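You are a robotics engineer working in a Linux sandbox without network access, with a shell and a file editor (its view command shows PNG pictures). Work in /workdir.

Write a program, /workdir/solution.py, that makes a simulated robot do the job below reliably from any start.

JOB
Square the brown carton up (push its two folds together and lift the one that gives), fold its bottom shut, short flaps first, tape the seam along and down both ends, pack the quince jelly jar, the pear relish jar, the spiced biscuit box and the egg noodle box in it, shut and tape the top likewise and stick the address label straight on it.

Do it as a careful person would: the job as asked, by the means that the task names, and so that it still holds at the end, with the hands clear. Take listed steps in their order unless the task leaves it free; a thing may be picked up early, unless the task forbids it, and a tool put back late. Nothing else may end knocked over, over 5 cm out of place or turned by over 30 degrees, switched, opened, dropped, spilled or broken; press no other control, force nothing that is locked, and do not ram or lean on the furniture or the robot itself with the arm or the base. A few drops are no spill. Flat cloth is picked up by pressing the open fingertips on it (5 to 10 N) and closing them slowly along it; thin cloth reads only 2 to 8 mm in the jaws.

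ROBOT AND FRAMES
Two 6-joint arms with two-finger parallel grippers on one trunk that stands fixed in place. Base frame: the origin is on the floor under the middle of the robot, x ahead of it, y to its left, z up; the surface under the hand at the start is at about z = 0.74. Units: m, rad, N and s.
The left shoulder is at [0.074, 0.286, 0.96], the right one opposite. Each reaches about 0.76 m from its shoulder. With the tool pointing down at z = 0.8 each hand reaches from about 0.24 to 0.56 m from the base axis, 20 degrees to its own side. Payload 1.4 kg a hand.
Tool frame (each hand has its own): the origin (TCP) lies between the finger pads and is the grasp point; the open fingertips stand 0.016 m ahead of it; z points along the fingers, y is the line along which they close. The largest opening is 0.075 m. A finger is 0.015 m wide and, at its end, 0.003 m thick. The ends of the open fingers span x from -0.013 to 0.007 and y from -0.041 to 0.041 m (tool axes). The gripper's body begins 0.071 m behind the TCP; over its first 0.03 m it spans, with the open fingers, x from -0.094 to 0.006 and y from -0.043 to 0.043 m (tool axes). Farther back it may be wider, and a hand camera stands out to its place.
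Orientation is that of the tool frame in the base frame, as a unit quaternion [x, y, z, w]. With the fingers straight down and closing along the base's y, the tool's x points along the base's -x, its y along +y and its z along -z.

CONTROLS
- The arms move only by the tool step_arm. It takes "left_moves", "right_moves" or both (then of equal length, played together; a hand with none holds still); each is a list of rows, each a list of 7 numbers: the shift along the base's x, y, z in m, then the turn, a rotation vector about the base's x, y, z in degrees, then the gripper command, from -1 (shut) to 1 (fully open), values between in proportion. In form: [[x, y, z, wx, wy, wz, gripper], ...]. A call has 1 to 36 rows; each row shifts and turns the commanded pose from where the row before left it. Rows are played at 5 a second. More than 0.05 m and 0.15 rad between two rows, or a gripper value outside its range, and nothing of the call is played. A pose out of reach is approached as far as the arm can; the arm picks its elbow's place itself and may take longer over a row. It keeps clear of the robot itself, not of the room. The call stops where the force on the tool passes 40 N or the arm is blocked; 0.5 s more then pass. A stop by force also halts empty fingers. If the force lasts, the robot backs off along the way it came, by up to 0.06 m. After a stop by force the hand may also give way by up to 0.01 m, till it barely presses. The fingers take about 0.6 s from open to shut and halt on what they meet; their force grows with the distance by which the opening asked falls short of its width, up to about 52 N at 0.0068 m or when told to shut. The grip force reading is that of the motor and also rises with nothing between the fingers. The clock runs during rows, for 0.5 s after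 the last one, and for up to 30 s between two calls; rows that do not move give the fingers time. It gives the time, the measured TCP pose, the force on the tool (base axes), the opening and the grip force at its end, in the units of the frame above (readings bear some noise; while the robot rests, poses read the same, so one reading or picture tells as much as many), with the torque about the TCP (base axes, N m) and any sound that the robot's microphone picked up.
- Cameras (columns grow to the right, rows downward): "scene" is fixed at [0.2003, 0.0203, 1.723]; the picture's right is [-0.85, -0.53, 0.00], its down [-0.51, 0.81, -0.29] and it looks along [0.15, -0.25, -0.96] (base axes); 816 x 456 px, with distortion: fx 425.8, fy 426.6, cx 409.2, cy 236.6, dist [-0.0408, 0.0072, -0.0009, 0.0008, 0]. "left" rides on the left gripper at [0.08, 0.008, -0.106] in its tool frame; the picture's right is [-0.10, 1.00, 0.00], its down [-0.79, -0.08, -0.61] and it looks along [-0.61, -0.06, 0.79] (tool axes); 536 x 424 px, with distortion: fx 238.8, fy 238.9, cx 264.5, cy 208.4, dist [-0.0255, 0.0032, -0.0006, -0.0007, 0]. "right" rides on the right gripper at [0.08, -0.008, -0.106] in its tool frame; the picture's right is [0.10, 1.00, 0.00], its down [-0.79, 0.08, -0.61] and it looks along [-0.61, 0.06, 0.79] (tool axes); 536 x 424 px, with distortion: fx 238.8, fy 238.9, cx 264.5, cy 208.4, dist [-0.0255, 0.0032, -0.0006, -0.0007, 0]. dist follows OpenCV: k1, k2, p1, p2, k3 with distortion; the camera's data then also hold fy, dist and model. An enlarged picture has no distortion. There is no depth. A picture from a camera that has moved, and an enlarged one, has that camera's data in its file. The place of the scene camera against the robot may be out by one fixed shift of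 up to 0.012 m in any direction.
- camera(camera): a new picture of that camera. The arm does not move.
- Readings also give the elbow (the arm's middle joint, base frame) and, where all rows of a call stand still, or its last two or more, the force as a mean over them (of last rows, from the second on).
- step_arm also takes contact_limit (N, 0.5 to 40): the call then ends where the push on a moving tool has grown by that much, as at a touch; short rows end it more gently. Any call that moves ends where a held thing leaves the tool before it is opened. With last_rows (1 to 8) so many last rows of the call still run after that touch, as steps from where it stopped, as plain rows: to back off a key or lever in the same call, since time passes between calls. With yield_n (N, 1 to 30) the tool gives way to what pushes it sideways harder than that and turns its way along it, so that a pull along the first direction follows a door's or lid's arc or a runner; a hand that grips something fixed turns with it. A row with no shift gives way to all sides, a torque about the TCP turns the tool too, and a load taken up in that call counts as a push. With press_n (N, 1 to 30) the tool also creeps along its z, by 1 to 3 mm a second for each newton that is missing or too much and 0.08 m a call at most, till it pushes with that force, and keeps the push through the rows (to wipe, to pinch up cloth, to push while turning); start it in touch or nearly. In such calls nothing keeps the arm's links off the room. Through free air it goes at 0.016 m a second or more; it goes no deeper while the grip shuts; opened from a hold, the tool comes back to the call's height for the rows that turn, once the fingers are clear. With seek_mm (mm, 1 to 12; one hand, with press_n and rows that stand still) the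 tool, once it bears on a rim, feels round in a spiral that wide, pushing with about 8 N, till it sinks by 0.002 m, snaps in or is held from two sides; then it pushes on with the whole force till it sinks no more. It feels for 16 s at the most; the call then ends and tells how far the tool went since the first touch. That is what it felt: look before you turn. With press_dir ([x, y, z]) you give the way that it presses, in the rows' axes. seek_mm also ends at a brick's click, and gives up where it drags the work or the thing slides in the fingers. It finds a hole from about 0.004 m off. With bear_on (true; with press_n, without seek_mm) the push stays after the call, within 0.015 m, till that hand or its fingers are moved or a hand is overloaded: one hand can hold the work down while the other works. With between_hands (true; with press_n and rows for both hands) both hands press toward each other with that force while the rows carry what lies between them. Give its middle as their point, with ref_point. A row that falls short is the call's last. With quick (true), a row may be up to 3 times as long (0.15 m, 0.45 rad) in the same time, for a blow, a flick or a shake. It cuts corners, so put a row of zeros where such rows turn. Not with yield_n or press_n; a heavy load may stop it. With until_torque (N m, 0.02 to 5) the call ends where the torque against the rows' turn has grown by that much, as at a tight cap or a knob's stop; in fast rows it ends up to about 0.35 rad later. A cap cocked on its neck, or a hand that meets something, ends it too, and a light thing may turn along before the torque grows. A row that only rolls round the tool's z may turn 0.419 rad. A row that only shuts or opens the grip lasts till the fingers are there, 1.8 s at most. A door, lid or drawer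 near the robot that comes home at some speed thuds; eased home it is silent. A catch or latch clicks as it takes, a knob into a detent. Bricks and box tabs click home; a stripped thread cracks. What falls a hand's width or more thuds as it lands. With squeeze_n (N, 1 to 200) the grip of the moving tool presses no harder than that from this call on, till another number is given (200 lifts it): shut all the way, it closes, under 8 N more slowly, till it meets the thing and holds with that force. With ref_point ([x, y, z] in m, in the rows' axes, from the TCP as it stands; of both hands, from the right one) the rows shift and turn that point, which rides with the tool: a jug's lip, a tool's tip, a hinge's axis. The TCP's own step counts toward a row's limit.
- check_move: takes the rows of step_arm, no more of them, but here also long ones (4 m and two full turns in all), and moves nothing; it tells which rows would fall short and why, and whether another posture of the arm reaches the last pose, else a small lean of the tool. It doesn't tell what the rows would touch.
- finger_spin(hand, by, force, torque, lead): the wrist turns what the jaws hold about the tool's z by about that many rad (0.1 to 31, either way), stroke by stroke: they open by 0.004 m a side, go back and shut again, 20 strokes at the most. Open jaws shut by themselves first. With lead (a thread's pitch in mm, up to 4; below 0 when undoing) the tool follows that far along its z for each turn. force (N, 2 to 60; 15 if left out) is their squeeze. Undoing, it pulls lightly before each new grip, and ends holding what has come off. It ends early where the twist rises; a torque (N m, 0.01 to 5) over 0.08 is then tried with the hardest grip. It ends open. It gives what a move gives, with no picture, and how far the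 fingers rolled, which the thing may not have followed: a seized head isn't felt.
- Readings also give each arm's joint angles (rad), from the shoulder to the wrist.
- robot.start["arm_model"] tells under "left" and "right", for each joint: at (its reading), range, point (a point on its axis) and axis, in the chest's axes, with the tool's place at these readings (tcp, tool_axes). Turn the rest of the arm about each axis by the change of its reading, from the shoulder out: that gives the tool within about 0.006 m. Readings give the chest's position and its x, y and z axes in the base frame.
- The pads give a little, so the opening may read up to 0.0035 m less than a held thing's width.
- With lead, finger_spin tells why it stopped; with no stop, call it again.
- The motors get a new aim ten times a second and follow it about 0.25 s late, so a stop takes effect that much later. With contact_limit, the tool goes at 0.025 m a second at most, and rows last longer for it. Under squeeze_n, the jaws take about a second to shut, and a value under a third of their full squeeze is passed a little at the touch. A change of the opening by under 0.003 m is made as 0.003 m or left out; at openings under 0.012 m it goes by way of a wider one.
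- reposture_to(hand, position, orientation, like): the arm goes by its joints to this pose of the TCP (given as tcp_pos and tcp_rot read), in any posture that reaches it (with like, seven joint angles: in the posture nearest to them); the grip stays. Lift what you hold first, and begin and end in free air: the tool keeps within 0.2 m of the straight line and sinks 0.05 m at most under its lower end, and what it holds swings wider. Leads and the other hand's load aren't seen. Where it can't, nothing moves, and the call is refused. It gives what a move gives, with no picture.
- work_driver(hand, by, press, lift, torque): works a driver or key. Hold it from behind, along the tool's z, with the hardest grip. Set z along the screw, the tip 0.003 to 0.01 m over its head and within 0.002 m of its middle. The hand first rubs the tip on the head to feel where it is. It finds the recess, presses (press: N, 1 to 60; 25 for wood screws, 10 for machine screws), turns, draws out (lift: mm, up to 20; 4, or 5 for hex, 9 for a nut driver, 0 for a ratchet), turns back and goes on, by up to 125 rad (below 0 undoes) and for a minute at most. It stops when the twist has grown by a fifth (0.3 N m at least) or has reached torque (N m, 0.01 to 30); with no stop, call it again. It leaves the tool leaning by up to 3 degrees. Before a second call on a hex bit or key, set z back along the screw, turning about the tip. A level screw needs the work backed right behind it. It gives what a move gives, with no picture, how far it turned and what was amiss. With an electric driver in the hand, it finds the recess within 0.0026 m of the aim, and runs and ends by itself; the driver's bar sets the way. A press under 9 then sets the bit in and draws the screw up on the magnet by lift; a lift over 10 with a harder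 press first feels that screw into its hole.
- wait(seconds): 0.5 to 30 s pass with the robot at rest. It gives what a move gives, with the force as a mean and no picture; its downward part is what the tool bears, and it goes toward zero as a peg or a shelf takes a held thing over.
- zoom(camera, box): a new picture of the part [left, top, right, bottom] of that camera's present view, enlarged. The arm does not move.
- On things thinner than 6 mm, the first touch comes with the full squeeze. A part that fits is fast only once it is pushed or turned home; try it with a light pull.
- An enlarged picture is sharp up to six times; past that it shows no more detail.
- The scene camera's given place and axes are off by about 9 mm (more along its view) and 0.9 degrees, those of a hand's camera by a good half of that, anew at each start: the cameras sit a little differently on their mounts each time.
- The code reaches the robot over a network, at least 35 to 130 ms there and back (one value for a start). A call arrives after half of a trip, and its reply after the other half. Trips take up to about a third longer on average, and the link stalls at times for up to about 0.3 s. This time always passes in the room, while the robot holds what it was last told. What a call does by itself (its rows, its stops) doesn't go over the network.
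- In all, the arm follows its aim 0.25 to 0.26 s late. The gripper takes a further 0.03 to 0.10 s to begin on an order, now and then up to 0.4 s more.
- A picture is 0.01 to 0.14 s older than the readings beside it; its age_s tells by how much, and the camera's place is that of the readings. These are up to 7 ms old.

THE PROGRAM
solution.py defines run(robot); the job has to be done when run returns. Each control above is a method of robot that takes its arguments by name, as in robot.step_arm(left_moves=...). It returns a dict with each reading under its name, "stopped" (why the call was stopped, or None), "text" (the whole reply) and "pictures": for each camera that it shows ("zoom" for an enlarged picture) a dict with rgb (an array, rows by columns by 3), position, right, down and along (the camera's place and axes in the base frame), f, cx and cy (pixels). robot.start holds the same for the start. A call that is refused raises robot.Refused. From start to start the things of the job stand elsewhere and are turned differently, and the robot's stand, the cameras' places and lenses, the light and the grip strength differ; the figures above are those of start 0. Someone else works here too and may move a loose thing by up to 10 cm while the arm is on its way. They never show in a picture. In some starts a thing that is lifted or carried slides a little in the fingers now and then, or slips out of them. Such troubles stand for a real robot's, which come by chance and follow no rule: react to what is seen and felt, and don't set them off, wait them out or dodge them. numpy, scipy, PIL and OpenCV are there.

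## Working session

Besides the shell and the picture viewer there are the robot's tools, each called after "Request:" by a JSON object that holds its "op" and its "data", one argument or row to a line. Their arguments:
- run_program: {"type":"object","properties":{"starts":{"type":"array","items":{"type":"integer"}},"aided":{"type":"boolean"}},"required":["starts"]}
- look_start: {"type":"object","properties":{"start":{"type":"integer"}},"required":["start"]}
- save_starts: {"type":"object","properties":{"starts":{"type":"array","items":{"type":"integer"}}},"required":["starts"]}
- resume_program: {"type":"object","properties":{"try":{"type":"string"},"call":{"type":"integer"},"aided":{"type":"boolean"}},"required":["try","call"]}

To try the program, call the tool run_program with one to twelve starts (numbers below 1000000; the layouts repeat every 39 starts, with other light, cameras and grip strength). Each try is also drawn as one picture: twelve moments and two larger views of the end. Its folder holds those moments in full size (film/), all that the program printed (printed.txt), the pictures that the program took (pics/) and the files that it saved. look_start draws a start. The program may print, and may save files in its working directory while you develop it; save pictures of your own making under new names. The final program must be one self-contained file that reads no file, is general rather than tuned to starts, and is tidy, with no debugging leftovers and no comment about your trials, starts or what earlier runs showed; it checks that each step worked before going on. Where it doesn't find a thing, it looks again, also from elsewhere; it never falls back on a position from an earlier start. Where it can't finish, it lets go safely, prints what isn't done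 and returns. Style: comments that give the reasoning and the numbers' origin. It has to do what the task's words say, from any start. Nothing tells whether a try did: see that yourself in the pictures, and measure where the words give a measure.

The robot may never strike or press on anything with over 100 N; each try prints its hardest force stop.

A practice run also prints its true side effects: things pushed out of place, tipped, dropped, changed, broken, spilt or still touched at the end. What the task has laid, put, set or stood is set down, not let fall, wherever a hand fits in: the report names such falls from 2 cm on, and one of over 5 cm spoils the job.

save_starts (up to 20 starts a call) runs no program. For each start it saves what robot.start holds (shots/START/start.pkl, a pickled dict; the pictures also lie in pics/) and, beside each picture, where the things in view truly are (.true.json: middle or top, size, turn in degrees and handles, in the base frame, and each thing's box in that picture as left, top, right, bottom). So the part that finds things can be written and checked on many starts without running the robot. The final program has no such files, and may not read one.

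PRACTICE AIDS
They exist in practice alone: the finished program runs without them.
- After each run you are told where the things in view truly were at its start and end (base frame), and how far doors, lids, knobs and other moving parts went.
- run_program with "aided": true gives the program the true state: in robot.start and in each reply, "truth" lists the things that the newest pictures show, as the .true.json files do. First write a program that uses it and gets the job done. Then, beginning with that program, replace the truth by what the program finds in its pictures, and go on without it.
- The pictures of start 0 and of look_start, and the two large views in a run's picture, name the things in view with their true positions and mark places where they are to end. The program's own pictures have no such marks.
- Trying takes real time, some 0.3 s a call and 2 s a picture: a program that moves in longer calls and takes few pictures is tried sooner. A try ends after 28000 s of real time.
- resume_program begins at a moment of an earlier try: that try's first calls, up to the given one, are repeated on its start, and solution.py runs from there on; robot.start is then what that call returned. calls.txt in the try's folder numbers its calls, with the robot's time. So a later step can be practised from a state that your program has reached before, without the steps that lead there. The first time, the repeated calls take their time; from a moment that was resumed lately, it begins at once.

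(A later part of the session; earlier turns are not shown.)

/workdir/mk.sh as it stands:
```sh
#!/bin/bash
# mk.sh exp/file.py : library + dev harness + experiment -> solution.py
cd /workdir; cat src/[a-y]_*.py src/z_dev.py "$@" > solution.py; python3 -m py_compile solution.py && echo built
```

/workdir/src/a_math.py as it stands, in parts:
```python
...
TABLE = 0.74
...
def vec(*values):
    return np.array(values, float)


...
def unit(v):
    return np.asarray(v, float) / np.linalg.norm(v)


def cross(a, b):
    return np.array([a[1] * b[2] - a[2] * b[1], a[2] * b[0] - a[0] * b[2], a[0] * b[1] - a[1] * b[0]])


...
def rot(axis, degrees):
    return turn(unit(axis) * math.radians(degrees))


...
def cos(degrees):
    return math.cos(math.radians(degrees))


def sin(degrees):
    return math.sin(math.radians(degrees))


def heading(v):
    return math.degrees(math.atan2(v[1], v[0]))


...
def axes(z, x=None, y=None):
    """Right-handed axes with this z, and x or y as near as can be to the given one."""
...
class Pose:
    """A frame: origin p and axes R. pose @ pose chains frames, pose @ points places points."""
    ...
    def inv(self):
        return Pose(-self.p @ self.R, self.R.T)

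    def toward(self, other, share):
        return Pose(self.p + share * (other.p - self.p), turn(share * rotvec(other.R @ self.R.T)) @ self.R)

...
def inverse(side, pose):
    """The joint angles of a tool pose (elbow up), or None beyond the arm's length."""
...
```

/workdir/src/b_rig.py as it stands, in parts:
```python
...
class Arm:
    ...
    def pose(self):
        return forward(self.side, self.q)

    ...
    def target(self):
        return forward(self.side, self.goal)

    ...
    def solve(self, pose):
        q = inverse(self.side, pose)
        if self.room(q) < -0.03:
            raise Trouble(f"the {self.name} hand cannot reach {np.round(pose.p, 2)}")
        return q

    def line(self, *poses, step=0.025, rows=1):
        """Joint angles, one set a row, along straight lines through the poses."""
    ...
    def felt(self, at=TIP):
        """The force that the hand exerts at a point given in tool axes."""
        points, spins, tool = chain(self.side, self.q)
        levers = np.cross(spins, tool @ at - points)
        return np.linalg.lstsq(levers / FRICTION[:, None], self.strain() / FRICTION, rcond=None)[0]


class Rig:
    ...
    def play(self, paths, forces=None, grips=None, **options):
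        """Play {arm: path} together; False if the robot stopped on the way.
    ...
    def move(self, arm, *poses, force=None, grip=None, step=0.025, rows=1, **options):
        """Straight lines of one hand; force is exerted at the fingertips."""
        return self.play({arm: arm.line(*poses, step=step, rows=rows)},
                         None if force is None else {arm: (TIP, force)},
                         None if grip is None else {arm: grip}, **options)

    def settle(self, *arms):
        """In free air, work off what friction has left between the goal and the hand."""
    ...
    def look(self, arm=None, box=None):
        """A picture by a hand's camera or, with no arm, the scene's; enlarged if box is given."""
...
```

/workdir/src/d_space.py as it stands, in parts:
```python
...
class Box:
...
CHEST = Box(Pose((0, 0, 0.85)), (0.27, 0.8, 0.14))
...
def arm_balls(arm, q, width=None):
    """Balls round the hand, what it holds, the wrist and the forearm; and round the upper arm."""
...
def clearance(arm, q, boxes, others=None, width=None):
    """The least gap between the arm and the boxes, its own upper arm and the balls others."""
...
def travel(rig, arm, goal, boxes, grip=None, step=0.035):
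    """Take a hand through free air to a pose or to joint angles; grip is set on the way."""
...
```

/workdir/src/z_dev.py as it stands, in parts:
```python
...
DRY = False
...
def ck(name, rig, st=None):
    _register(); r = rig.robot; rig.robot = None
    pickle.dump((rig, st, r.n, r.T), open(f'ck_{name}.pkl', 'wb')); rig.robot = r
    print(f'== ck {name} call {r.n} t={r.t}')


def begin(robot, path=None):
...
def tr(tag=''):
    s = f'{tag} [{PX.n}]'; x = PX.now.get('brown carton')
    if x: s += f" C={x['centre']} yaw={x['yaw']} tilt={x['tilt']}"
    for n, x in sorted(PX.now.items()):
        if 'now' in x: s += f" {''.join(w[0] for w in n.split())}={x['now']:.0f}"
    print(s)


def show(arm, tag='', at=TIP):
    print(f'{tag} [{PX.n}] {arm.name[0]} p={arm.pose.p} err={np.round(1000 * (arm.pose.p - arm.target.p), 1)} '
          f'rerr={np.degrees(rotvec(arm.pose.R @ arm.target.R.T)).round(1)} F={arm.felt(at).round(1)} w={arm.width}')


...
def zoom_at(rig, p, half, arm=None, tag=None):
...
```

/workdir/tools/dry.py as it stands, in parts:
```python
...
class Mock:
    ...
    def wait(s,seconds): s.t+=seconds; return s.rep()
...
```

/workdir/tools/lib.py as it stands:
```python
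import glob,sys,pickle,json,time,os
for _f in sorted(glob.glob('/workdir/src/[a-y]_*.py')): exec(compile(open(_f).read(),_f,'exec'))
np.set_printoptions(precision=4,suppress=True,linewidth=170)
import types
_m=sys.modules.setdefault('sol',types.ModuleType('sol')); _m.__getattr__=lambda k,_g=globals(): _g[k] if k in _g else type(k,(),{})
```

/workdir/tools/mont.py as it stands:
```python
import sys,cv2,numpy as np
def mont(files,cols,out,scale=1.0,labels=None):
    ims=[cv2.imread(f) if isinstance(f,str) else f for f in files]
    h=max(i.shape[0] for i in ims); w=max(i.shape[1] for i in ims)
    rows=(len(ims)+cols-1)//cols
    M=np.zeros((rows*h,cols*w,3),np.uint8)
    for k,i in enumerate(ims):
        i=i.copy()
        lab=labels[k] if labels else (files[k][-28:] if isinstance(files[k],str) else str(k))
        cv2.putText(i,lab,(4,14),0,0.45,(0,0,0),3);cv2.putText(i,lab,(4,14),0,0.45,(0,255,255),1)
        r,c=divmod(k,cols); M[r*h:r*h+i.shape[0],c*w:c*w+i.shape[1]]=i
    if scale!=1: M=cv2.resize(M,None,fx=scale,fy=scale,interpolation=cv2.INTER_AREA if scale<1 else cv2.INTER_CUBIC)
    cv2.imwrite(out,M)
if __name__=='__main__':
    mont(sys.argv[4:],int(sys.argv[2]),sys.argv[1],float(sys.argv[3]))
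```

```bash
cd /workdir; cat > exp/car0.py <<'EOF'
def tbox(name,grow=0):
    t=PX.T[name]; return Box(Pose(t['centre'],rot(Z,t['yaw'])),np.array(t['size'])+grow)
ITEMS=['quince jelly jar','pear relish jar','spiced biscuit box','egg noodle box','label feeder']
def room(gun=True):
    return [tbox(n) for n in ITEMS+['leaflet']+['blue tape gun']*gun if n in PX.T]
def tfresh(rig):
    rig.look(); return PX.T
def tphi():
    for n,f in (('right wall',1),('left wall',1),('back wall',-1)):
        if n in PX.now: return PX.now[n]['now'] if f>0 else 180-PX.now[n]['now']
def tcar():
    c=PX.T['brown carton']; return Pose(c['centre'],rot(Z,c['yaw']))
EOF
cat > exp/e11.py <<'EOF'
def run(robot):
    rig,st=begin(robot,'016_start28/ck_cal.pkl'); L,R=rig.arms
    K=tcar(); B=Pose((0.491,0.079,TABLE),rot(Z,-95))
    e=B.R[:,0]; a=B.R[:,1]
    edge=B@vec(0.105,0,0)
    K2=Pose(edge+0.097*e+((K.p-edge)@a-0.02)*a+0.002*Z,B.R)
    def hand(K,along,z):
        Rm=axes(-Z,x=-K.R[:,0]); p=K@vec(along,0,0); p[2]=z
        return Pose(p-Rm@vec(0.006,0,0.016),Rm)
    at=vec(0.006,0,0.012)
    T=hand(K,0.25,0.7435)
    print('clear',clearance(R,R.solve(T),room(),width=0.05))
    travel(rig,R,T+0.05*Z,room(),grip=0.05); rig.settle(R); rig.move(R,T,step=0.012); rig.settle(R); show(R)
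    rig.move(R,hand(K,0.232,0.7435),step=0.008)
    rig.move(R,*[hand(K.toward(K2,s),0.232,0.7435) for s in (0.25,0.5,0.75,1)],step=0.008); show(R); rig.look(); tr('pushed')
    def rep(tag):
        p=K2.inv()@(R.pose@vec(0.006,0,0.016)); rig.look(); print(tag,f'[{PX.n}] tip={p} F={R.felt(at).round(1)} phi={tphi()} tilt={PX.now.get("brown carton",{}).get("tilt")}'); return p
    def push(along,z,F,rows=3):
        rig.play({R:R.line(hand(K2,along,z),rows=rows)},{R:(at,-F*e)})
    push(0.232,0.7435,5); p=rep('5N'); zoom_at(rig,K2@vec(0.07,0,0),0.17,tag='a'); ck('atboard',rig,K2)
    x0=0.232 if DRY else p[0]
    for z,F in ((0.755,5),(0.77,5),(0.77,7),(0.77,9),(0.77,12),(0.77,15)):
        push(x0,z,F); p=rep(f'z={z} F={F}')
        if p[0]<x0-0.006: break
    zoom_at(rig,K2@vec(0.07,0,0),0.17,tag='b')
    phi0=max(20,math.degrees(math.acos(min(1,(p[0]-0.097)/0.135))))
    for phi in (45,70,90,106):
        if phi<phi0: continue
        push(0.095+0.135*cos(phi)+0.005,0.743+0.135*sin(phi)-0.015,1,rows=5); rep(f'phi {phi}')
    zoom_at(rig,K2@vec(0.07,0,0),0.17,tag='c')
    for phi in (80,60,40):
        push(0.095+0.135*cos(phi)+0.005,0.743+0.135*sin(phi)-0.015,0,rows=4)
    rig.move(R,R.target+0.02*e+0.1*Z); rep('free'); rig.robot.wait(seconds=10); rep('later'); tr()
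    ck('open',rig,K2)
EOF
./mk.sh exp/car0.py exp/e11.py && python3 tools/dry.py -v | tail -30
```

```text
built
clear -0.006528394159559419
 [39] r p=[ 0.367  -0.4033  0.7598] err=[ 0.2 -0.3  0.3] rerr=[-0. -0.  0.] F=[ 0.   0.1 -0.3] w=0.05
 [41] r p=[ 0.4412 -0.3591  0.7628] err=[ 2.6 -1.   3.3] rerr=[-0.1 -0.2  0.6] F=[ 0.6  0.4 -2.4] w=0.05
pushed [42] C=[0.475, -0.171, 0.742] yaw=-115.0 tilt=0 bbf=0 btf=0 bw=178 fbf=0 ftf=0 lbf=0 ltf=0 lw=2 rbf=-0 rtf=-0 rw=2
5N [44] tip=[ 0.2049 -0.0028  0.0088] F=[ 0.6  0.6 -2.1] phi=2.0 tilt=0
== ck atboard call 45 t=11.4
z=0.755 F=5 [47] tip=[0.2055 0.001  0.0275] F=[ 0.7  1.2 -3.9] phi=2.0 tilt=0
phi 45 [50] tip=[0.1906 0.0043 0.0935] F=[ 0.6  1.  -4.1] phi=2.0 tilt=0
phi 70 [52] tip=[0.1408 0.0037 0.1254] F=[ 0.6  1.1 -4. ] phi=2.0 tilt=0
phi 90 [54] tip=[0.0943 0.002  0.1264] F=[ 0.5  0.6 -2.1] phi=2.0 tilt=0
phi 106 [56] tip=[0.0561 0.0046 0.1215] F=[ 0.1  0.5 -1.8] phi=2.0 tilt=0
free [62] tip=[0.2275 0.0011 0.1843] F=[ 0.9  1.4 -5.1] phi=2.0 tilt=0
later [64] tip=[0.2275 0.0011 0.1843] F=[ 0.9  1.4 -5.1] phi=2.0 tilt=0
 [64] C=[0.475, -0.171, 0.742] yaw=-115.0 tilt=0 bbf=0 btf=0 bw=178 fbf=0 ftf=0 lbf=0 ltf=0 lw=2 rbf=-0 rtf=-0 rw=2
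== ck open call 64 t=33.9
dry run ok, robot time 34
```

Request:
{"op": "resume_program", "data": {
  "try": "runs/016_start28",
  "call": 36,
  "aided": true
}}

```text
start 28: the program ran to its end; ended at 109 s after 38 calls; force stops 0; side effects: none; picture: runs/021_start28/film.png
truly, at the start (base frame, m): quince jelly jar middle [0.365, 0.137, 0.782], turned -95.0 degrees; brown carton inside top [0.434, -0.153, 0.811], turned -115.0 degrees; pear relish jar middle [0.358, 0.042, 0.782], turned -95.0 degrees; spiced biscuit box middle [0.45, 0.135, 0.776], turned -95.0 degrees; egg noodle box middle [0.442, 0.025, 0.781], turned -95.0 degrees; address label middle [0.566, 0.073, 0.823], turned -95.0 degrees; brown carton back bottom flap middle [0.342, -0.259, 0.75], turned to 0.0 degrees (shut 90.0, open 0.0); brown carton back wall middle [0.419, -0.294, 0.75], turned to 178.0 degrees (shut 90.0, open 0.0); brown carton front bottom flap middle [0.398, -0.136, 0.742], turned to 0.0 degrees (shut 90.0, open 0.0); brown carton left bottom flap middle [0.413, -0.113, 0.748], turned to 0.0 degrees (shut 90.0, open 0.0); brown carton left wall middle [0.486, -0.146, 0.748], turned to 2.0 degrees (shut 90.0, open 0.0); brown carton back top flap middle [0.496, -0.33, 0.75], turned to 0.0 degrees (shut 90.0, open 0.0); brown carton front top flap middle [0.552, -0.207, 0.742], turned to 0.0 degrees (shut 90.0, open 0.0); brown carton left top flap middle [0.56, -0.18, 0.748], turned to 0.0 degrees (shut 90.0, open 0.0); blue tape gun middle [0.475, -0.551, 0.777], turned -11.0 degrees; parts board middle [0.491, 0.079, 0.744], turned -95.0 degrees
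truly, at the end (base frame, m): brown carton middle [0.508, -0.129, 0.742], turned -90.0 degrees; quince jelly jar middle [0.365, 0.138, 0.782], turned -95.0 degrees; brown carton inside top [0.463, -0.128, 0.811], turned -90.0 degrees; pear relish jar middle [0.357, 0.043, 0.782], turned -95.0 degrees; spiced biscuit box middle [0.45, 0.135, 0.776], turned -95.0 degrees; egg noodle box middle [0.441, 0.026, 0.781], turned -95.0 degrees; address label middle [0.566, 0.074, 0.823], turned -95.0 degrees; brown carton back bottom flap middle [0.422, -0.263, 0.75], turned to 0.3 degrees (shut 90.0, open 0.0); brown carton back wall middle [0.507, -0.264, 0.75], turned to 178.0 degrees (shut 90.0, open 0.0); brown carton back top flap middle [0.592, -0.264, 0.75], turned to 0.3 degrees (shut 90.0, open 0.0); blue tape gun middle [0.475, -0.551, 0.777], turned -11.0 degrees; parts board middle [0.476, -0.552, 0.744], turned -101.0 degrees; brown carton front bottom flap middle [0.423, -0.128, 0.742], turned to 0.0 degrees (shut 90.0, open 0.0); brown carton left bottom flap middle [0.427, -0.101, 0.748], turned to 0.2 degrees (shut 90.0, open 0.0); brown carton left wall middle [0.508, -0.101, 0.748], turned to 2.0 degrees (shut 90.0, open 0.0); brown carton front top flap middle [0.593, -0.129, 0.742], turned to -0.0 degrees (shut 90.0, open 0.0)
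truly, parts that move: brown carton back bottom flap turns from 90 (shut) to 0 (open) degrees: 0 at the start, 0 to 0.3 on the way, 0.3 at the end; brown carton back wall turns from 90 (shut) to 0 (open) degrees: 178 at the start, 178 to 178 on the way, 178 at the end; brown carton front bottom flap turns from 90 (shut) to 0 (open) degrees: 0 at the start, 0 to 0.3 on the way, 0 at the end; brown carton left bottom flap turns from 90 (shut) to 0 (open) degrees: 0 at the start, 0 to 0.2 on the way, 0.2 at the end; brown carton left wall turns from 90 (shut) to 0 (open) degrees: 2 at the start, 2 to 2 on the way, 2 at the end; brown carton back top flap turns from 90 (shut) to 0 (open) degrees: 0 at the start, 0 to 0.3 on the way, 0.3 at the end; brown carton front top flap turns from 90 (shut) to 0 (open) degrees: 0 at the start, 0 to 0 on the way, -0 at the end; brown carton left top flap turns from 90 (shut) to 0 (open) degrees: 0 at the start, 0 to 0.2 on the way, 0.2 at the end
clear -0.006528394159559419
 [41] r p=[ 0.3665 -0.4026  0.7609] err=[-0.3  0.5  1.4] rerr=[0.3 0.2 0.1] F=[ 0.4  0.  -1.5] w=0.0509
 [43] r p=[ 0.4443 -0.3759  0.7596] err=[  5.7 -17.8   0.1] rerr=[-3.  -1.  -1.2] F=[ 0.   2.8 -1.2] w=0.0509
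pushed [44] bbf=0 btf=0 bw=178 fbf=-0 ftf=0 lbf=0 ltf=0 lw=2
5N [46] tip=[0.2485 0.009  0.0013] F=[ 0.7  7.7 -1.2] phi=2.0 tilt=None
== ck atboard call 47 t=78.2
z=0.755 F=5 [49] tip=[0.2458 0.0047 0.0067] F=[-0.8  4.1  3.5] phi=2.0 tilt=1
z=0.77 F=5 [51] tip=[0.2455 0.0031 0.0209] F=[-0.6  4.   3.3] phi=2.0 tilt=2
z=0.77 F=7 [53] tip=[0.2445 0.0054 0.0233] F=[-0.4  5.9  1.9] phi=2.0 tilt=3
z=0.77 F=9 [55] tip=[0.2432 0.0095 0.026 ] F=[-0.5  7.8  1. ] phi=2.0 tilt=3
z=0.77 F=12 [57] tip=[0.2424 0.0127 0.0271] F=[-0.6 10.5  0.8] phi=2.0 tilt=3
phi 45 [60] tip=[0.2356 0.0253 0.0802] F=[-1.3  7.8  0.1] phi=2.0 tilt=12
phi 70 [62] tip=[0.1419 0.0032 0.1083] F=[-0.4  0.3  2.7] phi=2.0 tilt=0
phi 90 [64] tip=[0.0943 0.0041 0.1182] F=[-0.9 -0.2  2.3] phi=2.0 tilt=0
phi 106 [66] tip=[0.0564 0.0055 0.1123] F=[-0.9 -0.3  1.9] phi=2.0 tilt=0
free [72] tip=[0.2248 0.0047 0.1655] F=[-0.6 -0.1  2. ] phi=2.0 tilt=0
later [74] tip=[0.2248 0.0047 0.1655] F=[-0.6 -0.1  2. ] phi=2.0 tilt=0
 [74] C=[0.508, -0.129, 0.742] yaw=-90.0 tilt=0 bbf=0 btf=0 bw=178 fbf=0 ftf=-0 lbf=0 lw=2
== ck open call 74 t=109.0
```

```bash
cd /workdir; python3 tools/mont.py view/a.jpg 2 0.8 runs/021_start28/k0*.jpg; ls runs/021_start28/film
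```

```text
00_61s.png
01_74s.png
02_77s.png
03_80s.png
04_82s.png
05_84s.png
06_87s.png
07_89s.png
08_92s.png
09_98s.png
10_109s.png
11_109s.png
```

View /workdir/view/a.jpg

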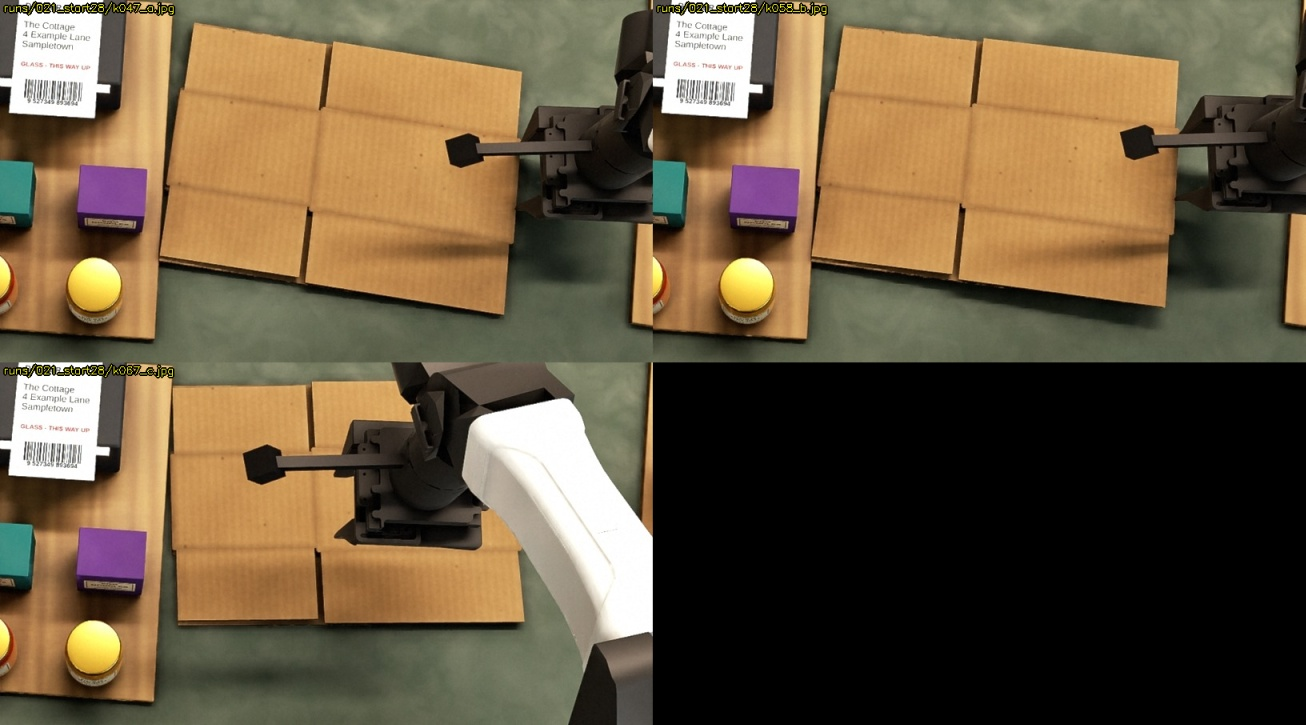

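```bash
cd /workdir; for r in 008 009 010; do echo == $r; cut -c1-190 runs/${r}_start7/printed.txt | tail -22; done; sed -n '/^def run/,$p' runs/010_start7/solution.py
```

```text
== 008
 C=[0.42, -0.13, 0.744] yaw=-85.0 tilt=1 sz=[0.19, 0.101, 0.004] babofl=0.0 batofl=0.0 bawa=178.0 frbofl=0.0 frtofl=0.2 lebofl=0.0 letofl=0.0 lewa=2.0 riwa=2.0
24
 t=15.2 l p=[ 0.4094 -0.0392  0.7581] err=[-10.6 119.9 -53.2] rerr=[25.7  8.3  6.1] F=[-7.5, 27.0, 5.9] M=[0.14, -0.01, 0.12] w=0.0 gf=44.1
 t=15.2 r p=[ 0.4364 -0.3559  0.7649] err=[  38.5 -109.3  -31.9] rerr=[-22.5 -12.2   2.5] F=[-1.5, -24.0, -0.2] M=[-0.24, -0.16, -0.01] w=0.0 gf=44.5
 C=[0.42, -0.13, 0.744] yaw=-85.0 tilt=1 sz=[0.19, 0.101, 0.004] babofl=0.0 batofl=0.0 bawa=178.0 frbofl=0.0 frtofl=0.2 lebofl=0.0 letofl=0.0 lewa=2.0 riwa=2.0
26
 t=16.1 l p=[ 0.4094 -0.0399  0.7584] err=[ -9.8 130.  -62.4] rerr=[28.1  8.9  7. ] F=[-0.1, 23.2, 6.5] M=[0.31, 0.04, 0.1] w=0.0 gf=43.4
 t=16.1 r p=[ 0.4364 -0.3554  0.765 ] err=[  41.5 -117.2  -35.8] rerr=[-24.3 -13.4   2.9] F=[2.5, -26.2, -0.2] M=[-0.16, -0.14, -0.12] w=0.0 gf=44.0
 C=[0.42, -0.13, 0.744] yaw=-85.0 tilt=1 sz=[0.19, 0.101, 0.004] babofl=0.0 batofl=0.0 bawa=178.0 frbofl=0.0 frtofl=0.2 lebofl=0.0 letofl=0.0 lewa=2.0 riwa=2.0
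28
 t=17.1 l p=[ 0.4093 -0.0404  0.7586] err=[ -8.6 139.8 -72.1] rerr=[30.7  9.5  8. ] F=[-8.1, 30.0, 5.5] M=[0.31, -0.09, 0.22] w=0.0 gf=44.0
 t=17.1 r p=[ 0.4359 -0.3544  0.7649] err=[  43.9 -124.3  -40.1] rerr=[-26.  -14.5   3.6] F=[-0.5, -27.2, 0.5] M=[-0.21, -0.15, -0.04] w=0.0 gf=43.9
 C=[0.42, -0.13, 0.744] yaw=-85.0 tilt=1 sz=[0.19, 0.101, 0.004] babofl=0.0 batofl=0.0 bawa=178.0 frbofl=0.0 frtofl=0.2 lebofl=0.0 letofl=0.0 lewa=2.0 riwa=2.0
30
 t=18.0 l p=[ 0.4091 -0.0411  0.7588] err=[ -7.2 149.1 -82.1] rerr=[33.3 10.2  9.1] F=[-4.9, 29.8, 6.6] M=[0.45, 0.02, 0.15] w=0.0 gf=44.2
 t=18.0 r p=[ 0.4354 -0.3539  0.7646] err=[  46.2 -131.7  -44.8] rerr=[-27.7 -15.7   4.2] F=[-1.0, -28.0, 0.5] M=[-0.4, -0.24, -0.11] w=0.0 gf=43.8
 C=[0.42, -0.13, 0.744] yaw=-85.0 tilt=1 sz=[0.19, 0.101, 0.004] babofl=0.0 batofl=0.0 bawa=178.0 frbofl=0.0 frtofl=0.2 lebofl=0.0 letofl=0.0 lewa=2.0 riwa=2.0
  STOP stopped in row 3 (right hand): the arm was blocked (hand on something outside); the commanded pose is now the measured one
33
 t=19.5 l p=[ 0.4028 -0.0322  0.7596] err=[0. 0. 0.] rerr=[0. 0. 0.] F=[-1.0, 3.8, 0.4] M=[0.36, 0.12, -0.15] w=0.0 gf=44.8
 t=19.5 r p=[ 0.4393 -0.3626  0.7617] err=[0. 0. 0.] rerr=[0. 0. 0.] F=[0.0, -2.1, 0.0] M=[-0.31, -0.08, 0.07] w=0.0 gf=44.3
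 C=[0.419, -0.129, 0.742] yaw=-85.0 tilt=0 sz=[0.19, 0.101, 0.004] babofl=0.0 batofl=0.0 bawa=178.0 frbofl=-0.0 frtofl=0.1 lebofl=0.0 letofl=0.0 lewa=2.0 riwa=2.0
== 009
VAR 0 0 got 0.00252579981639256 0.0008094399857945245
26 [ 0.4144 -0.1419  0.8277] [ 0.4085 -0.2413  0.7928]
 C=[0.414, -0.073, 0.742] yaw=-87.0 tilt=0 sz=[0.19, 0.101, 0.004] babofl=0.0 batofl=0.0 bawa=178.0 frbofl=-0.0 frtofl=-0.0 lebofl=0.0 letofl=0.0 lewa=2.0 riwa=2.0
VAR 0 0.006 got 0.001852687303037004 0.005611010393169136
21 [ 0.4144 -0.0647  0.8002] [ 0.4134 -0.2877  0.7563]
 C=[0.412, -0.063, 0.742] yaw=-88.0 tilt=0 sz=[0.19, 0.101, 0.004] babofl=0.0 batofl=0.0 bawa=175.7 frbofl=0.0 frtofl=0.2 lebofl=0.0 letofl=0.0 lewa=4.3 riwa=4.3
== 010
 C=[0.411, -0.062, 0.748] yaw=-88.0 tilt=4 sz=[0.19, 0.101, 0.004] babofl=0.0 batofl=0.0 bawa=175.8 frbofl=0.0 frtofl=0.2
25 3 [ 0.413  -0.2753  0.8031] [ 0.4133 -0.2882  0.7906] [0.3 4.8 2.7]
 C=[0.411, -0.062, 0.752] yaw=-88.0 tilt=6 sz=[0.19, 0.101, 0.004] babofl=0.0 batofl=0.0 bawa=175.8 frbofl=0.0 frtofl=0.2
35 2 [ 0.4126 -0.2635  0.8235] [ 0.4134 -0.2846  0.8093] [0.4 6.  1.8]
 C=[0.411, -0.061, 0.757] yaw=-88.0 tilt=9 sz=[0.19, 0.101, 0.004] babofl=0.0 batofl=0.0 bawa=175.8 frbofl=0.0 lebofl=0.0
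45 2 [ 0.4121 -0.2484  0.8416] [ 0.4133 -0.28    0.8253] [ 1.   9.  -0.1]
 C=[0.411, -0.061, 0.762] yaw=-88.0 tilt=12 sz=[0.19, 0.101, 0.004] babofl=0.0 batofl=0.0 bawa=175.8 frbofl=0.0 lebofl=0.0
55 2 [ 0.4114 -0.2304  0.8567] [ 0.4131 -0.2757  0.8362] [ 1.5 12.9 -1.6]
 C=[0.411, -0.06, 0.765] yaw=-88.0 tilt=14 sz=[0.19, 0.101, 0.004] babofl=0.0 batofl=0.0 bawa=175.8 frbofl=0.0 lebofl=0.0
  STOP stopped in row 2 (right hand): the force on the tool passed its limit at 40 N (the readings are from after the stop); the commanded pose is now the measured one
65 2 [ 0.4107 -0.21    0.8684] [ 0.4118 -0.2484  0.8501] [ 0.  -0.   0.1]
 C=[0.411, -0.063, 0.744] yaw=-88.0 tilt=1 sz=[0.19, 0.101, 0.004] babofl=0.0 batofl=0.0 bawa=132.8 frbofl=0.6 frtofl=0.2 lebofl=0.0 lewa=47.2
75 2 [ 0.41   -0.1879  0.8765] [ 0.4105 -0.182   0.8822] [-0.3 -0.3 -1.9]
 C=[0.412, -0.065, 0.742] yaw=-88.0 tilt=0 sz=[0.19, 0.101, 0.004] babofl=0.0 batofl=0.0 bawa=99.4 frbofl=0.6 lebofl=0.0 lewa=80.6 ribofl=-0.0 ritofl=0.0 riwa=80.6
85 2 [ 0.4092 -0.1648  0.8806] [ 0.4095 -0.1575  0.885 ] [-0.2 -1.4 -1.6]
 C=[0.412, -0.065, 0.742] yaw=-88.0 tilt=0 sz=[0.19, 0.101, 0.004] babofl=0.0 batofl=0.0 bawa=88.6 frbofl=0.6 lebofl=0.0 lewa=91.4 ribofl=-0.0 ritofl=0.0 riwa=91.4
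95 2 [ 0.4083 -0.1413  0.8806] [ 0.4093 -0.1349  0.8836] [-0.4 -1.4 -1.3]
 C=[0.412, -0.066, 0.742] yaw=-88.0 tilt=0 sz=[0.19, 0.101, 0.004] babofl=0.0 batofl=0.0 bawa=78.8 frbofl=0.6 lebofl=0.0 lewa=101.2 ribofl=-0.0 ritofl=0.0 riwa=101.2
 C=[0.412, -0.065, 0.742] yaw=-88.0 tilt=0 sz=[0.19, 0.101, 0.004] babofl=0.1 batofl=0.1 bawa=135.6 lebofl=0.0 lewa=44.5 ribofl=-0.0 ritofl=-0.0 riwa=44.5
 C=[0.412, -0.065, 0.742] yaw=-88.0 tilt=0 sz=[0.19, 0.101, 0.004] babofl=0.1 batofl=0.1 bawa=135.6 lebofl=0.0 lewa=44.4 ribofl=-0.0 ritofl=-0.0 riwa=44.4
 C=[0.412, -0.065, 0.742] yaw=-88.0 tilt=0 sz=[0.19, 0.101, 0.004] babofl=0.1 batofl=0.1 bawa=135.6 lebofl=0.0 lewa=44.4 ribofl=-0.0 ritofl=-0.0 riwa=44.4
 C=[0.412, -0.065, 0.742] yaw=-88.0 tilt=0 sz=[0.19, 0.101, 0.004] babofl=0.1 batofl=0.1 bawa=135.6 lebofl=0.0 lewa=44.4 ribofl=-0.0 ritofl=-0.0 riwa=44.4
def run(robot):
    import os; print(os.getcwd(),os.listdir('/workdir')[:3])
    b=Bot(robot); restore(b,'/workdir/runs/009_start7/log.json'); b.scene=b.cam('scene')
    c=V(0.412,-0.063,0.74); yaw=-88
    e=rot(Z,yaw)@X; t=np.cross(Z,e)
    Lf=c-0.097*e
    RR=frame(-Z-math.tan(math.radians(30))*e,x=-t)
    p0=tipof(b,'right'); print(p0,push(b,'right'))
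    b.go('left',V(0.35,0.15,0.95),DOWN)
    hinge=p0-0.135*(e*math.cos(math.radians(4.3))+Z*math.sin(math.radians(4.3)))
    for a,F in ((6,16),(9,12),(13,8),(18,5),(25,3),(35,2),(45,2),(55,2),(65,2),(75,2),(85,2),(95,2)):
        pr=hinge+0.135*(e*math.cos(math.radians(a))+Z*math.sin(math.radians(a)))
        RR=frame(-Z-math.tan(math.radians(30+a*0.3))*e,x=-t)
        b.go('right',*aim('right',pr-RR@TIP,RR,[(pr,-F*unit(pr-Lf))]),step=0.015)
        print(a,F,pr,tipof(b,'right'),np.round(push(b,'right'),1));tr(b)
        if a in(25,65,95): b.zoom_at(c+0.06*e,0.2)
    b.rel('right',0.06*e+0.05*Z); tr(b)
    for i in range(3):
        b.last=robot.wait(seconds=2); tr(b)
    b.zoom_at(c+0.06*e,0.2)
    dump()
```

```bash
cd /workdir; cat >> exp/car0.py <<'EOF'
def tK():
    """front wall frame of the lying carton"""
    f=PX.T['front bottom flap']; e=-unit(f['axis']); a=cross(Z,e)
    return Pose(np.array(f['pivot'])+0.0505*a,np.column_stack([e,a,Z]))
def lean(az,tilt,roll=0):
    """tool pointing along azimuth az, tilt from straight down; roll 0 = camera under/behind, +90 = camera to the right"""
    h=rot(Z,az)@X; z=h*sin(tilt)-Z*cos(tilt)
    return axes(z,x=-h*cos(tilt)-Z*sin(tilt))@rot(Z,-roll)
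def at_point(p,Rm,at): return Pose(np.asarray(p,float)-Rm@at,Rm)
def lowest(Rm,w=0):
    c=np.array([[x,s*(w/2+0.003),0.016] for x in(-0.008,0.006) for s in(1,-1)]); z=(c@Rm.T)[:,2]
    return c[z<z.min()+0.0005].mean(0)
EOF
cat > exp/e12.py <<'EOF'
def run(robot):
    rig,K2=begin(robot,'021_start28/ck_atboard.pkl'); L,R=rig.arms
    rig.look(); K=tK() if not DRY else K2; e,a=K.R[:,0],K.R[:,1]; print(K.p,heading(e))
    at=vec(0.006,0,0.012); T0=R.pose; c0=T0@vec(0.006,0,0.016); print('tip',K.inv()@c0)
    best=None
    for az in (-10,-25,-40):
      for roll in (90,-90):
        Rm=lean(heading(a)+az,48,roll); p=K@vec(0.015,-0.1185-0.012,0); p[2]=0.741
        T=at_point(p,Rm,lowest(Rm)); q=inverse(-1,T)
        if L.room(q)>0:
            c=clearance(L,q,room()+[CHEST],np.vstack(arm_balls(R,R.goal)),width=0); print(az,roll,round(L.room(q),2),round(c,3))
            if best is None or c>best[0]: best=c,T,lowest(Rm)
    _,T,low=best
    travel(rig,L,T+0.04*Z,room(),grip=0); rig.settle(L); rig.move(L,T+0.002*Z,step=0.01); rig.settle(L); show(L)
    rig.play({L:L.line(T+0.011*a,rows=5)},{L:(low,-1.5*Z)}); print(K.inv()@(L.pose@low))
    rig.play({L:L.line(T+0.011*a,rows=3)},{L:(low,3*a-3*Z)}); print(K.inv()@(L.pose@low),L.felt(low).round(1))
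    zoom_at(rig,K@vec(0.015,-0.1185,0),0.04,tag='clamp'); zoom_at(rig,K@vec(0.015,-0.1185,0),0.04,arm=L,tag='clampL')
    def rep(tag):
        p=K.inv()@(R.pose@vec(0.006,0,0.016)); rig.look(); print(tag,f'[{PX.n}] tip={p} F={R.felt(at).round(1)} phi={tphi()} tilt={PX.now.get("brown carton",{}).get("tilt")}'); return p
    def arc(phi,F,rows=4,back=0):
        d=0.135*(cos(phi)-cos(2))*e+(0.135*(sin(phi)-sin(2))-0.012*min(1,phi/60))*Z+back*e
        rig.play({R:R.line(Pose(T0.p+d,R.target.R),rows=rows)},{R:(at,-F*e)})
    for phi,F in ((8,6),(15,5),(25,3),(45,1.5)):
        arc(phi,F); rep(f'phi {phi}')
    zoom_at(rig,K@vec(0.07,0,0),0.17,tag='b'); ck('half',rig,(K,T0))
    for top,hold in ((60,0),(75,0),(90,0),(108,0),(108,15)):
        for phi in range(45,top,15): arc(phi,1,2)
        arc(top,1); rep(f'top {top}')
        if hold: rig.robot.wait(seconds=hold)
        for phi in range(top-15,44,-15): arc(phi,0,2)
        arc(40,0,3,0.02); rep('  rest')
    rig.move(R,R.target+0.1*Z); rig.move(L,L.target-0.02*a+0.04*Z); tr()
    ck('open',rig,K)
EOF
./mk.sh exp/car0.py exp/e12.py && python3 tools/dry.py -v | head -12;  python3 tools/dry.py | tail -3
```

```text
built
[ 0.4593 -0.121   0.742 ] -95.0
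tip [0.2485 0.009  0.0013]
-10 -90 0.88 -0.007
-25 90 0.11 0.025
-25 -90 1.01 -0.009
-40 90 0.37 0.007
-40 -90 0.76 -0.001
 [52] l p=[ 0.3186 -0.12    0.7555] err=[-0.3  0.5 -0.4] rerr=[ 0.1  0.  -0. ] F=[ 0.2 -0.2 -0.2] w=0.0
[ 0.004  -0.1256 -0.0156]
[-0.0056 -0.1132 -0.0154] [-1.5  1.8  2.9]
phi 8 [58] tip=[0.215  0.004  0.0107] F=[-0.4  0.   1.3] phi=2.0 tilt=2
phi 15 [60] tip=[0.2144 0.0101 0.032 ] F=[-0.6 -0.1  0.9] phi=2.0 tilt=2
dry run ok, robot time 75
```

Request:
{"op": "resume_program", "data": {
  "try": "runs/021_start28",
  "call": 47,
  "aided": true
}}

```text
start 28: the program ran to its end; ended at 169 s after 76 calls; force stops 0; side effects: none; picture: runs/022_start28/film.png
truly, at the start (base frame, m): quince jelly jar middle [0.365, 0.137, 0.782], turned -95.0 degrees; brown carton inside top [0.434, -0.153, 0.811], turned -115.0 degrees; pear relish jar middle [0.358, 0.042, 0.782], turned -95.0 degrees; spiced biscuit box middle [0.45, 0.135, 0.776], turned -95.0 degrees; egg noodle box middle [0.442, 0.025, 0.781], turned -95.0 degrees; address label middle [0.566, 0.073, 0.823], turned -95.0 degrees; brown carton back bottom flap middle [0.342, -0.259, 0.75], turned to 0.0 degrees (shut 90.0, open 0.0); brown carton back wall middle [0.419, -0.294, 0.75], turned to 178.0 degrees (shut 90.0, open 0.0); brown carton front bottom flap middle [0.398, -0.136, 0.742], turned to 0.0 degrees (shut 90.0, open 0.0); brown carton left bottom flap middle [0.413, -0.113, 0.748], turned to 0.0 degrees (shut 90.0, open 0.0); brown carton left wall middle [0.486, -0.146, 0.748], turned to 2.0 degrees (shut 90.0, open 0.0); brown carton back top flap middle [0.496, -0.33, 0.75], turned to 0.0 degrees (shut 90.0, open 0.0); brown carton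 front top flap middle [0.552, -0.207, 0.742], turned to 0.0 degrees (shut 90.0, open 0.0); brown carton left top flap middle [0.56, -0.18, 0.748], turned to 0.0 degrees (shut 90.0, open 0.0); blue tape gun middle [0.475, -0.551, 0.777], turned -11.0 degrees; parts board middle [0.491, 0.079, 0.744], turned -95.0 degrees
truly, at the end (base frame, m): brown carton middle [0.508, -0.123, 0.742], turned -97.0 degrees; quince jelly jar middle [0.366, 0.139, 0.782], turned -95.0 degrees; brown carton inside top [0.463, -0.118, 0.811], turned -97.0 degrees; pear relish jar middle [0.358, 0.044, 0.782], turned -95.0 degrees; spiced biscuit box middle [0.451, 0.136, 0.776], turned -95.0 degrees; egg noodle box middle [0.442, 0.027, 0.781], turned -95.0 degrees; address label middle [0.566, 0.075, 0.823], turned -95.0 degrees; brown carton front bottom flap middle [0.423, -0.113, 0.742], turned to -0.0 degrees (shut 90.0, open 0.0); brown carton left bottom flap middle [0.431, -0.086, 0.748], turned to 0.1 degrees (shut 90.0, open 0.0); brown carton back bottom flap middle [0.406, -0.246, 0.75], turned to 0.0 degrees (shut 90.0, open 0.0); brown carton left wall middle [0.511, -0.096, 0.748], turned to 2.0 degrees (shut 90.0, open 0.0); brown carton back wall middle [0.491, -0.257, 0.75], turned to 178.0 degrees (shut 90.0, open 0.0); brown carton back top flap middle [0.575, -0.268, 0.75], turned to 0.0 degrees (shut 90.0, open 0.0); parts board middle [0.491, 0.081, 0.744], turned -95.0 degrees; brown carton left top flap middle [0.592, -0.106, 0.748], turned to 0.0 degrees (shut 90.0, open 0.0); brown carton front top flap middle [0.592, -0.134, 0.742], turned to 0.3 degrees (shut 90.0, open 0.0)
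truly, parts that move: brown carton back bottom flap turns from 90 (shut) to 0 (open) degrees: 0 at the start, 0 to 0 on the way, 0 at the end; brown carton back wall turns from 90 (shut) to 0 (open) degrees: 178 at the start, 173 to 178 on the way, 178 at the end; brown carton front bottom flap turns from 90 (shut) to 0 (open) degrees: 0 at the start, -1.3 to 0 on the way, -0 at the end; brown carton left bottom flap turns from 90 (shut) to 0 (open) degrees: 0 at the start, 0 to 0.1 on the way, 0.1 at the end; brown carton left wall turns from 90 (shut) to 0 (open) degrees: 2 at the start, 2 to 7 on the way, 2 at the end; brown carton back top flap turns from 90 (shut) to 0 (open) degrees: 0 at the start, 0 to 0 on the way, 0 at the end; brown carton front top flap turns from 90 (shut) to 0 (open) degrees: 0 at the start, 0 to 0.3 on the way, 0.3 at the end; brown carton left top flap turns from 90 (shut) to 0 (open) degrees: 0 at the start, 0 to 0 on the way, 0 at the end
[ 0.4917 -0.1286  0.745 ] -99.8411317596344
tip [ 0.2448 -0.0033 -0.0017]
-10 -90 0.97 0.02
-25 90 0.26 0.004
-25 -90 0.87 0.001
-40 90 0.5 -0.002
-40 -90 0.62 -0.002
 [57] l p=[ 0.3517 -0.1157  0.7547] err=[-0.   1.1 -1.2] rerr=[ 0.2  0.1 -0. ] F=[-0.3  0.1  0.3] w=0.0
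[ 0.016  -0.1309 -0.0045]
[ 0.0158 -0.131  -0.0048] [ 7.4 -1.8 -6.2]
phi 8 [63] tip=[0.2352 0.0094 0.0076] F=[-1.7  4.3  3.9] phi=3.2 tilt=1
phi 15 [65] tip=[0.2367 0.0114 0.0212] F=[-1.7  4.1  2.9] phi=7.0 tilt=2
phi 25 [67] tip=[ 0.2148 -0.0038  0.0395] F=[-0.5 -0.1  3.6] phi=2.0 tilt=0
phi 45 [69] tip=[ 0.1933 -0.0018  0.0748] F=[-0.6 -0.6  2. ] phi=2.0 tilt=0
== ck half call 70 t=105.1
top 60 [73] tip=[ 0.1677 -0.0011  0.0943] F=[-0.7 -0.5  2.6] phi=2.0 tilt=0
  rest [76] tip=[0.2314 0.001  0.0671] F=[-0.9 -0.1  2. ] phi=2.0 tilt=0
top 75 [80] tip=[ 0.1353 -0.0012  0.108 ] F=[-0.8 -0.5  2.8] phi=2.0 tilt=0
  rest [84] tip=[0.2318 0.0011 0.0675] F=[-0.8  0.   1.8] phi=2.0 tilt=0
top 90 [89] tip=[ 0.0994 -0.0007  0.1178] F=[-0.5 -0.2  1.5] phi=2.0 tilt=0
  rest [94] tip=[0.2324 0.0013 0.067 ] F=[-0.6  0.1  1.6] phi=2.0 tilt=0
top 108 [101] tip=[0.0576 0.0015 0.1136] F=[-0.4  0.   0.6] phi=2.0 tilt=0
  rest [107] tip=[0.233  0.0025 0.0685] F=[-0.7  0.3  1.1] phi=2.0 tilt=0
top 108 [114] tip=[0.0557 0.0033 0.1141] F=[-0.5 -0.1  0.5] phi=2.0 tilt=0
  rest [121] tip=[0.2321 0.0025 0.0687] F=[-0.7  0.2  1.2] phi=2.0 tilt=0
 [123] C=[0.508, -0.123, 0.742] yaw=-97.0 tilt=0 bbf=0 btf=0 bw=178 fbf=-0 ftf=0 lbf=0 ltf=0 lw=2
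== ck open call 123 t=168.5
```

```bash
cd /workdir; python3 tools/mont.py view/a.jpg 2 0.8 runs/022_start28/k0*.jpg
```

```text
(no output)
```

View /workdir/view/a.jpg

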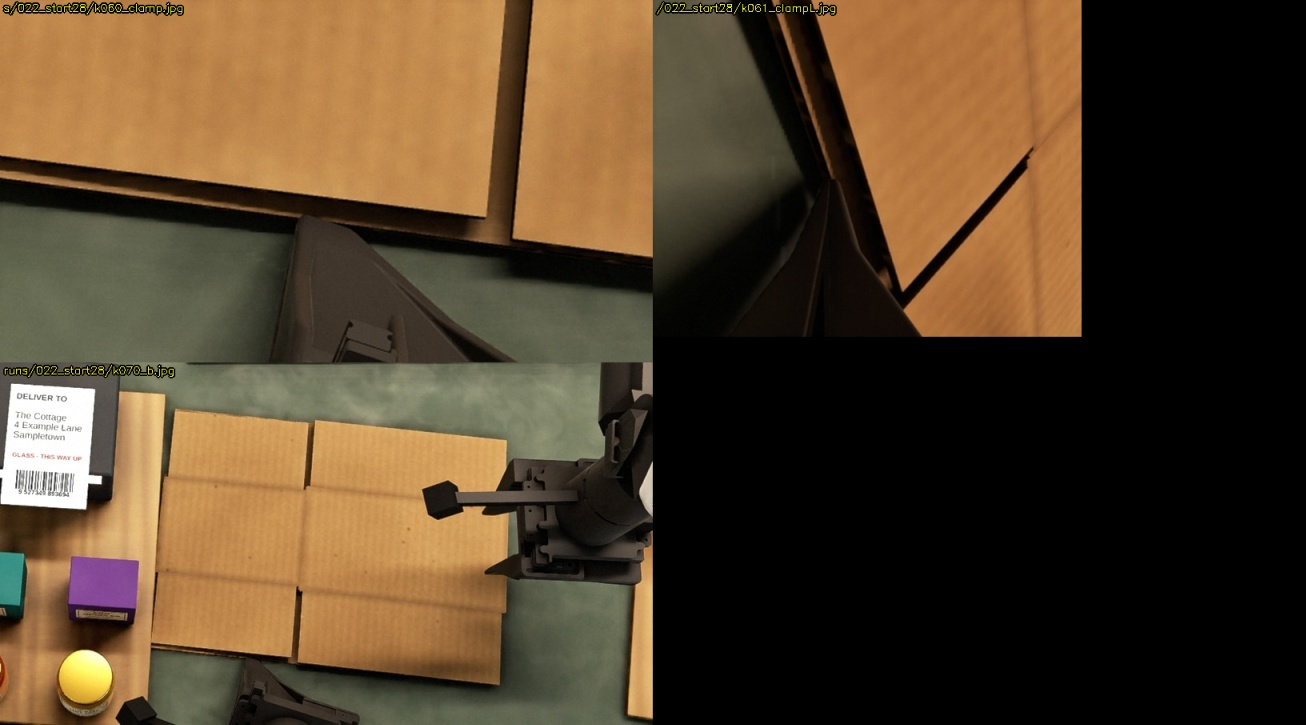

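```bash
cd /workdir; python3 - <<'EOF'
s=open('exp/e12.py').read()
s=s.replace("""    zoom_at(rig,K@vec(0.015,-0.1185,0),0.04,tag='clamp'); zoom_at(rig,K@vec(0.015,-0.1185,0),0.04,arm=L,tag='clampL')
""","""    ck('clamp',rig,(K,T0))
""")
s=s.replace("((8,6),(15,5),(25,3),(45,1.5))","((2,8),(8,8),(15,8),(22,8),(30,7),(38,5),(45,3))")
s=s.replace("0.012*min(1,phi/60)","0.012*min(1,max(0,phi-30)/30)")
s=s.replace("""    zoom_at(rig,K@vec(0.07,0,0),0.17,tag='b'); ck('half',rig,(K,T0))
""","""    zoom_at(rig,K@vec(0.07,0,0),0.17,tag='b'); ck('half',rig,(K,T0))
    if not DRY and tphi()<20: return
""")
s=s.replace("print(az,roll,round(L.room(q),2),round(c,3))","pass")
open('exp/e12.py','w').write(s)
EOF
./mk.sh exp/car0.py exp/e12.py && python3 tools/dry.py | tail -3
```

```text
built
dry run ok, robot time 79
```

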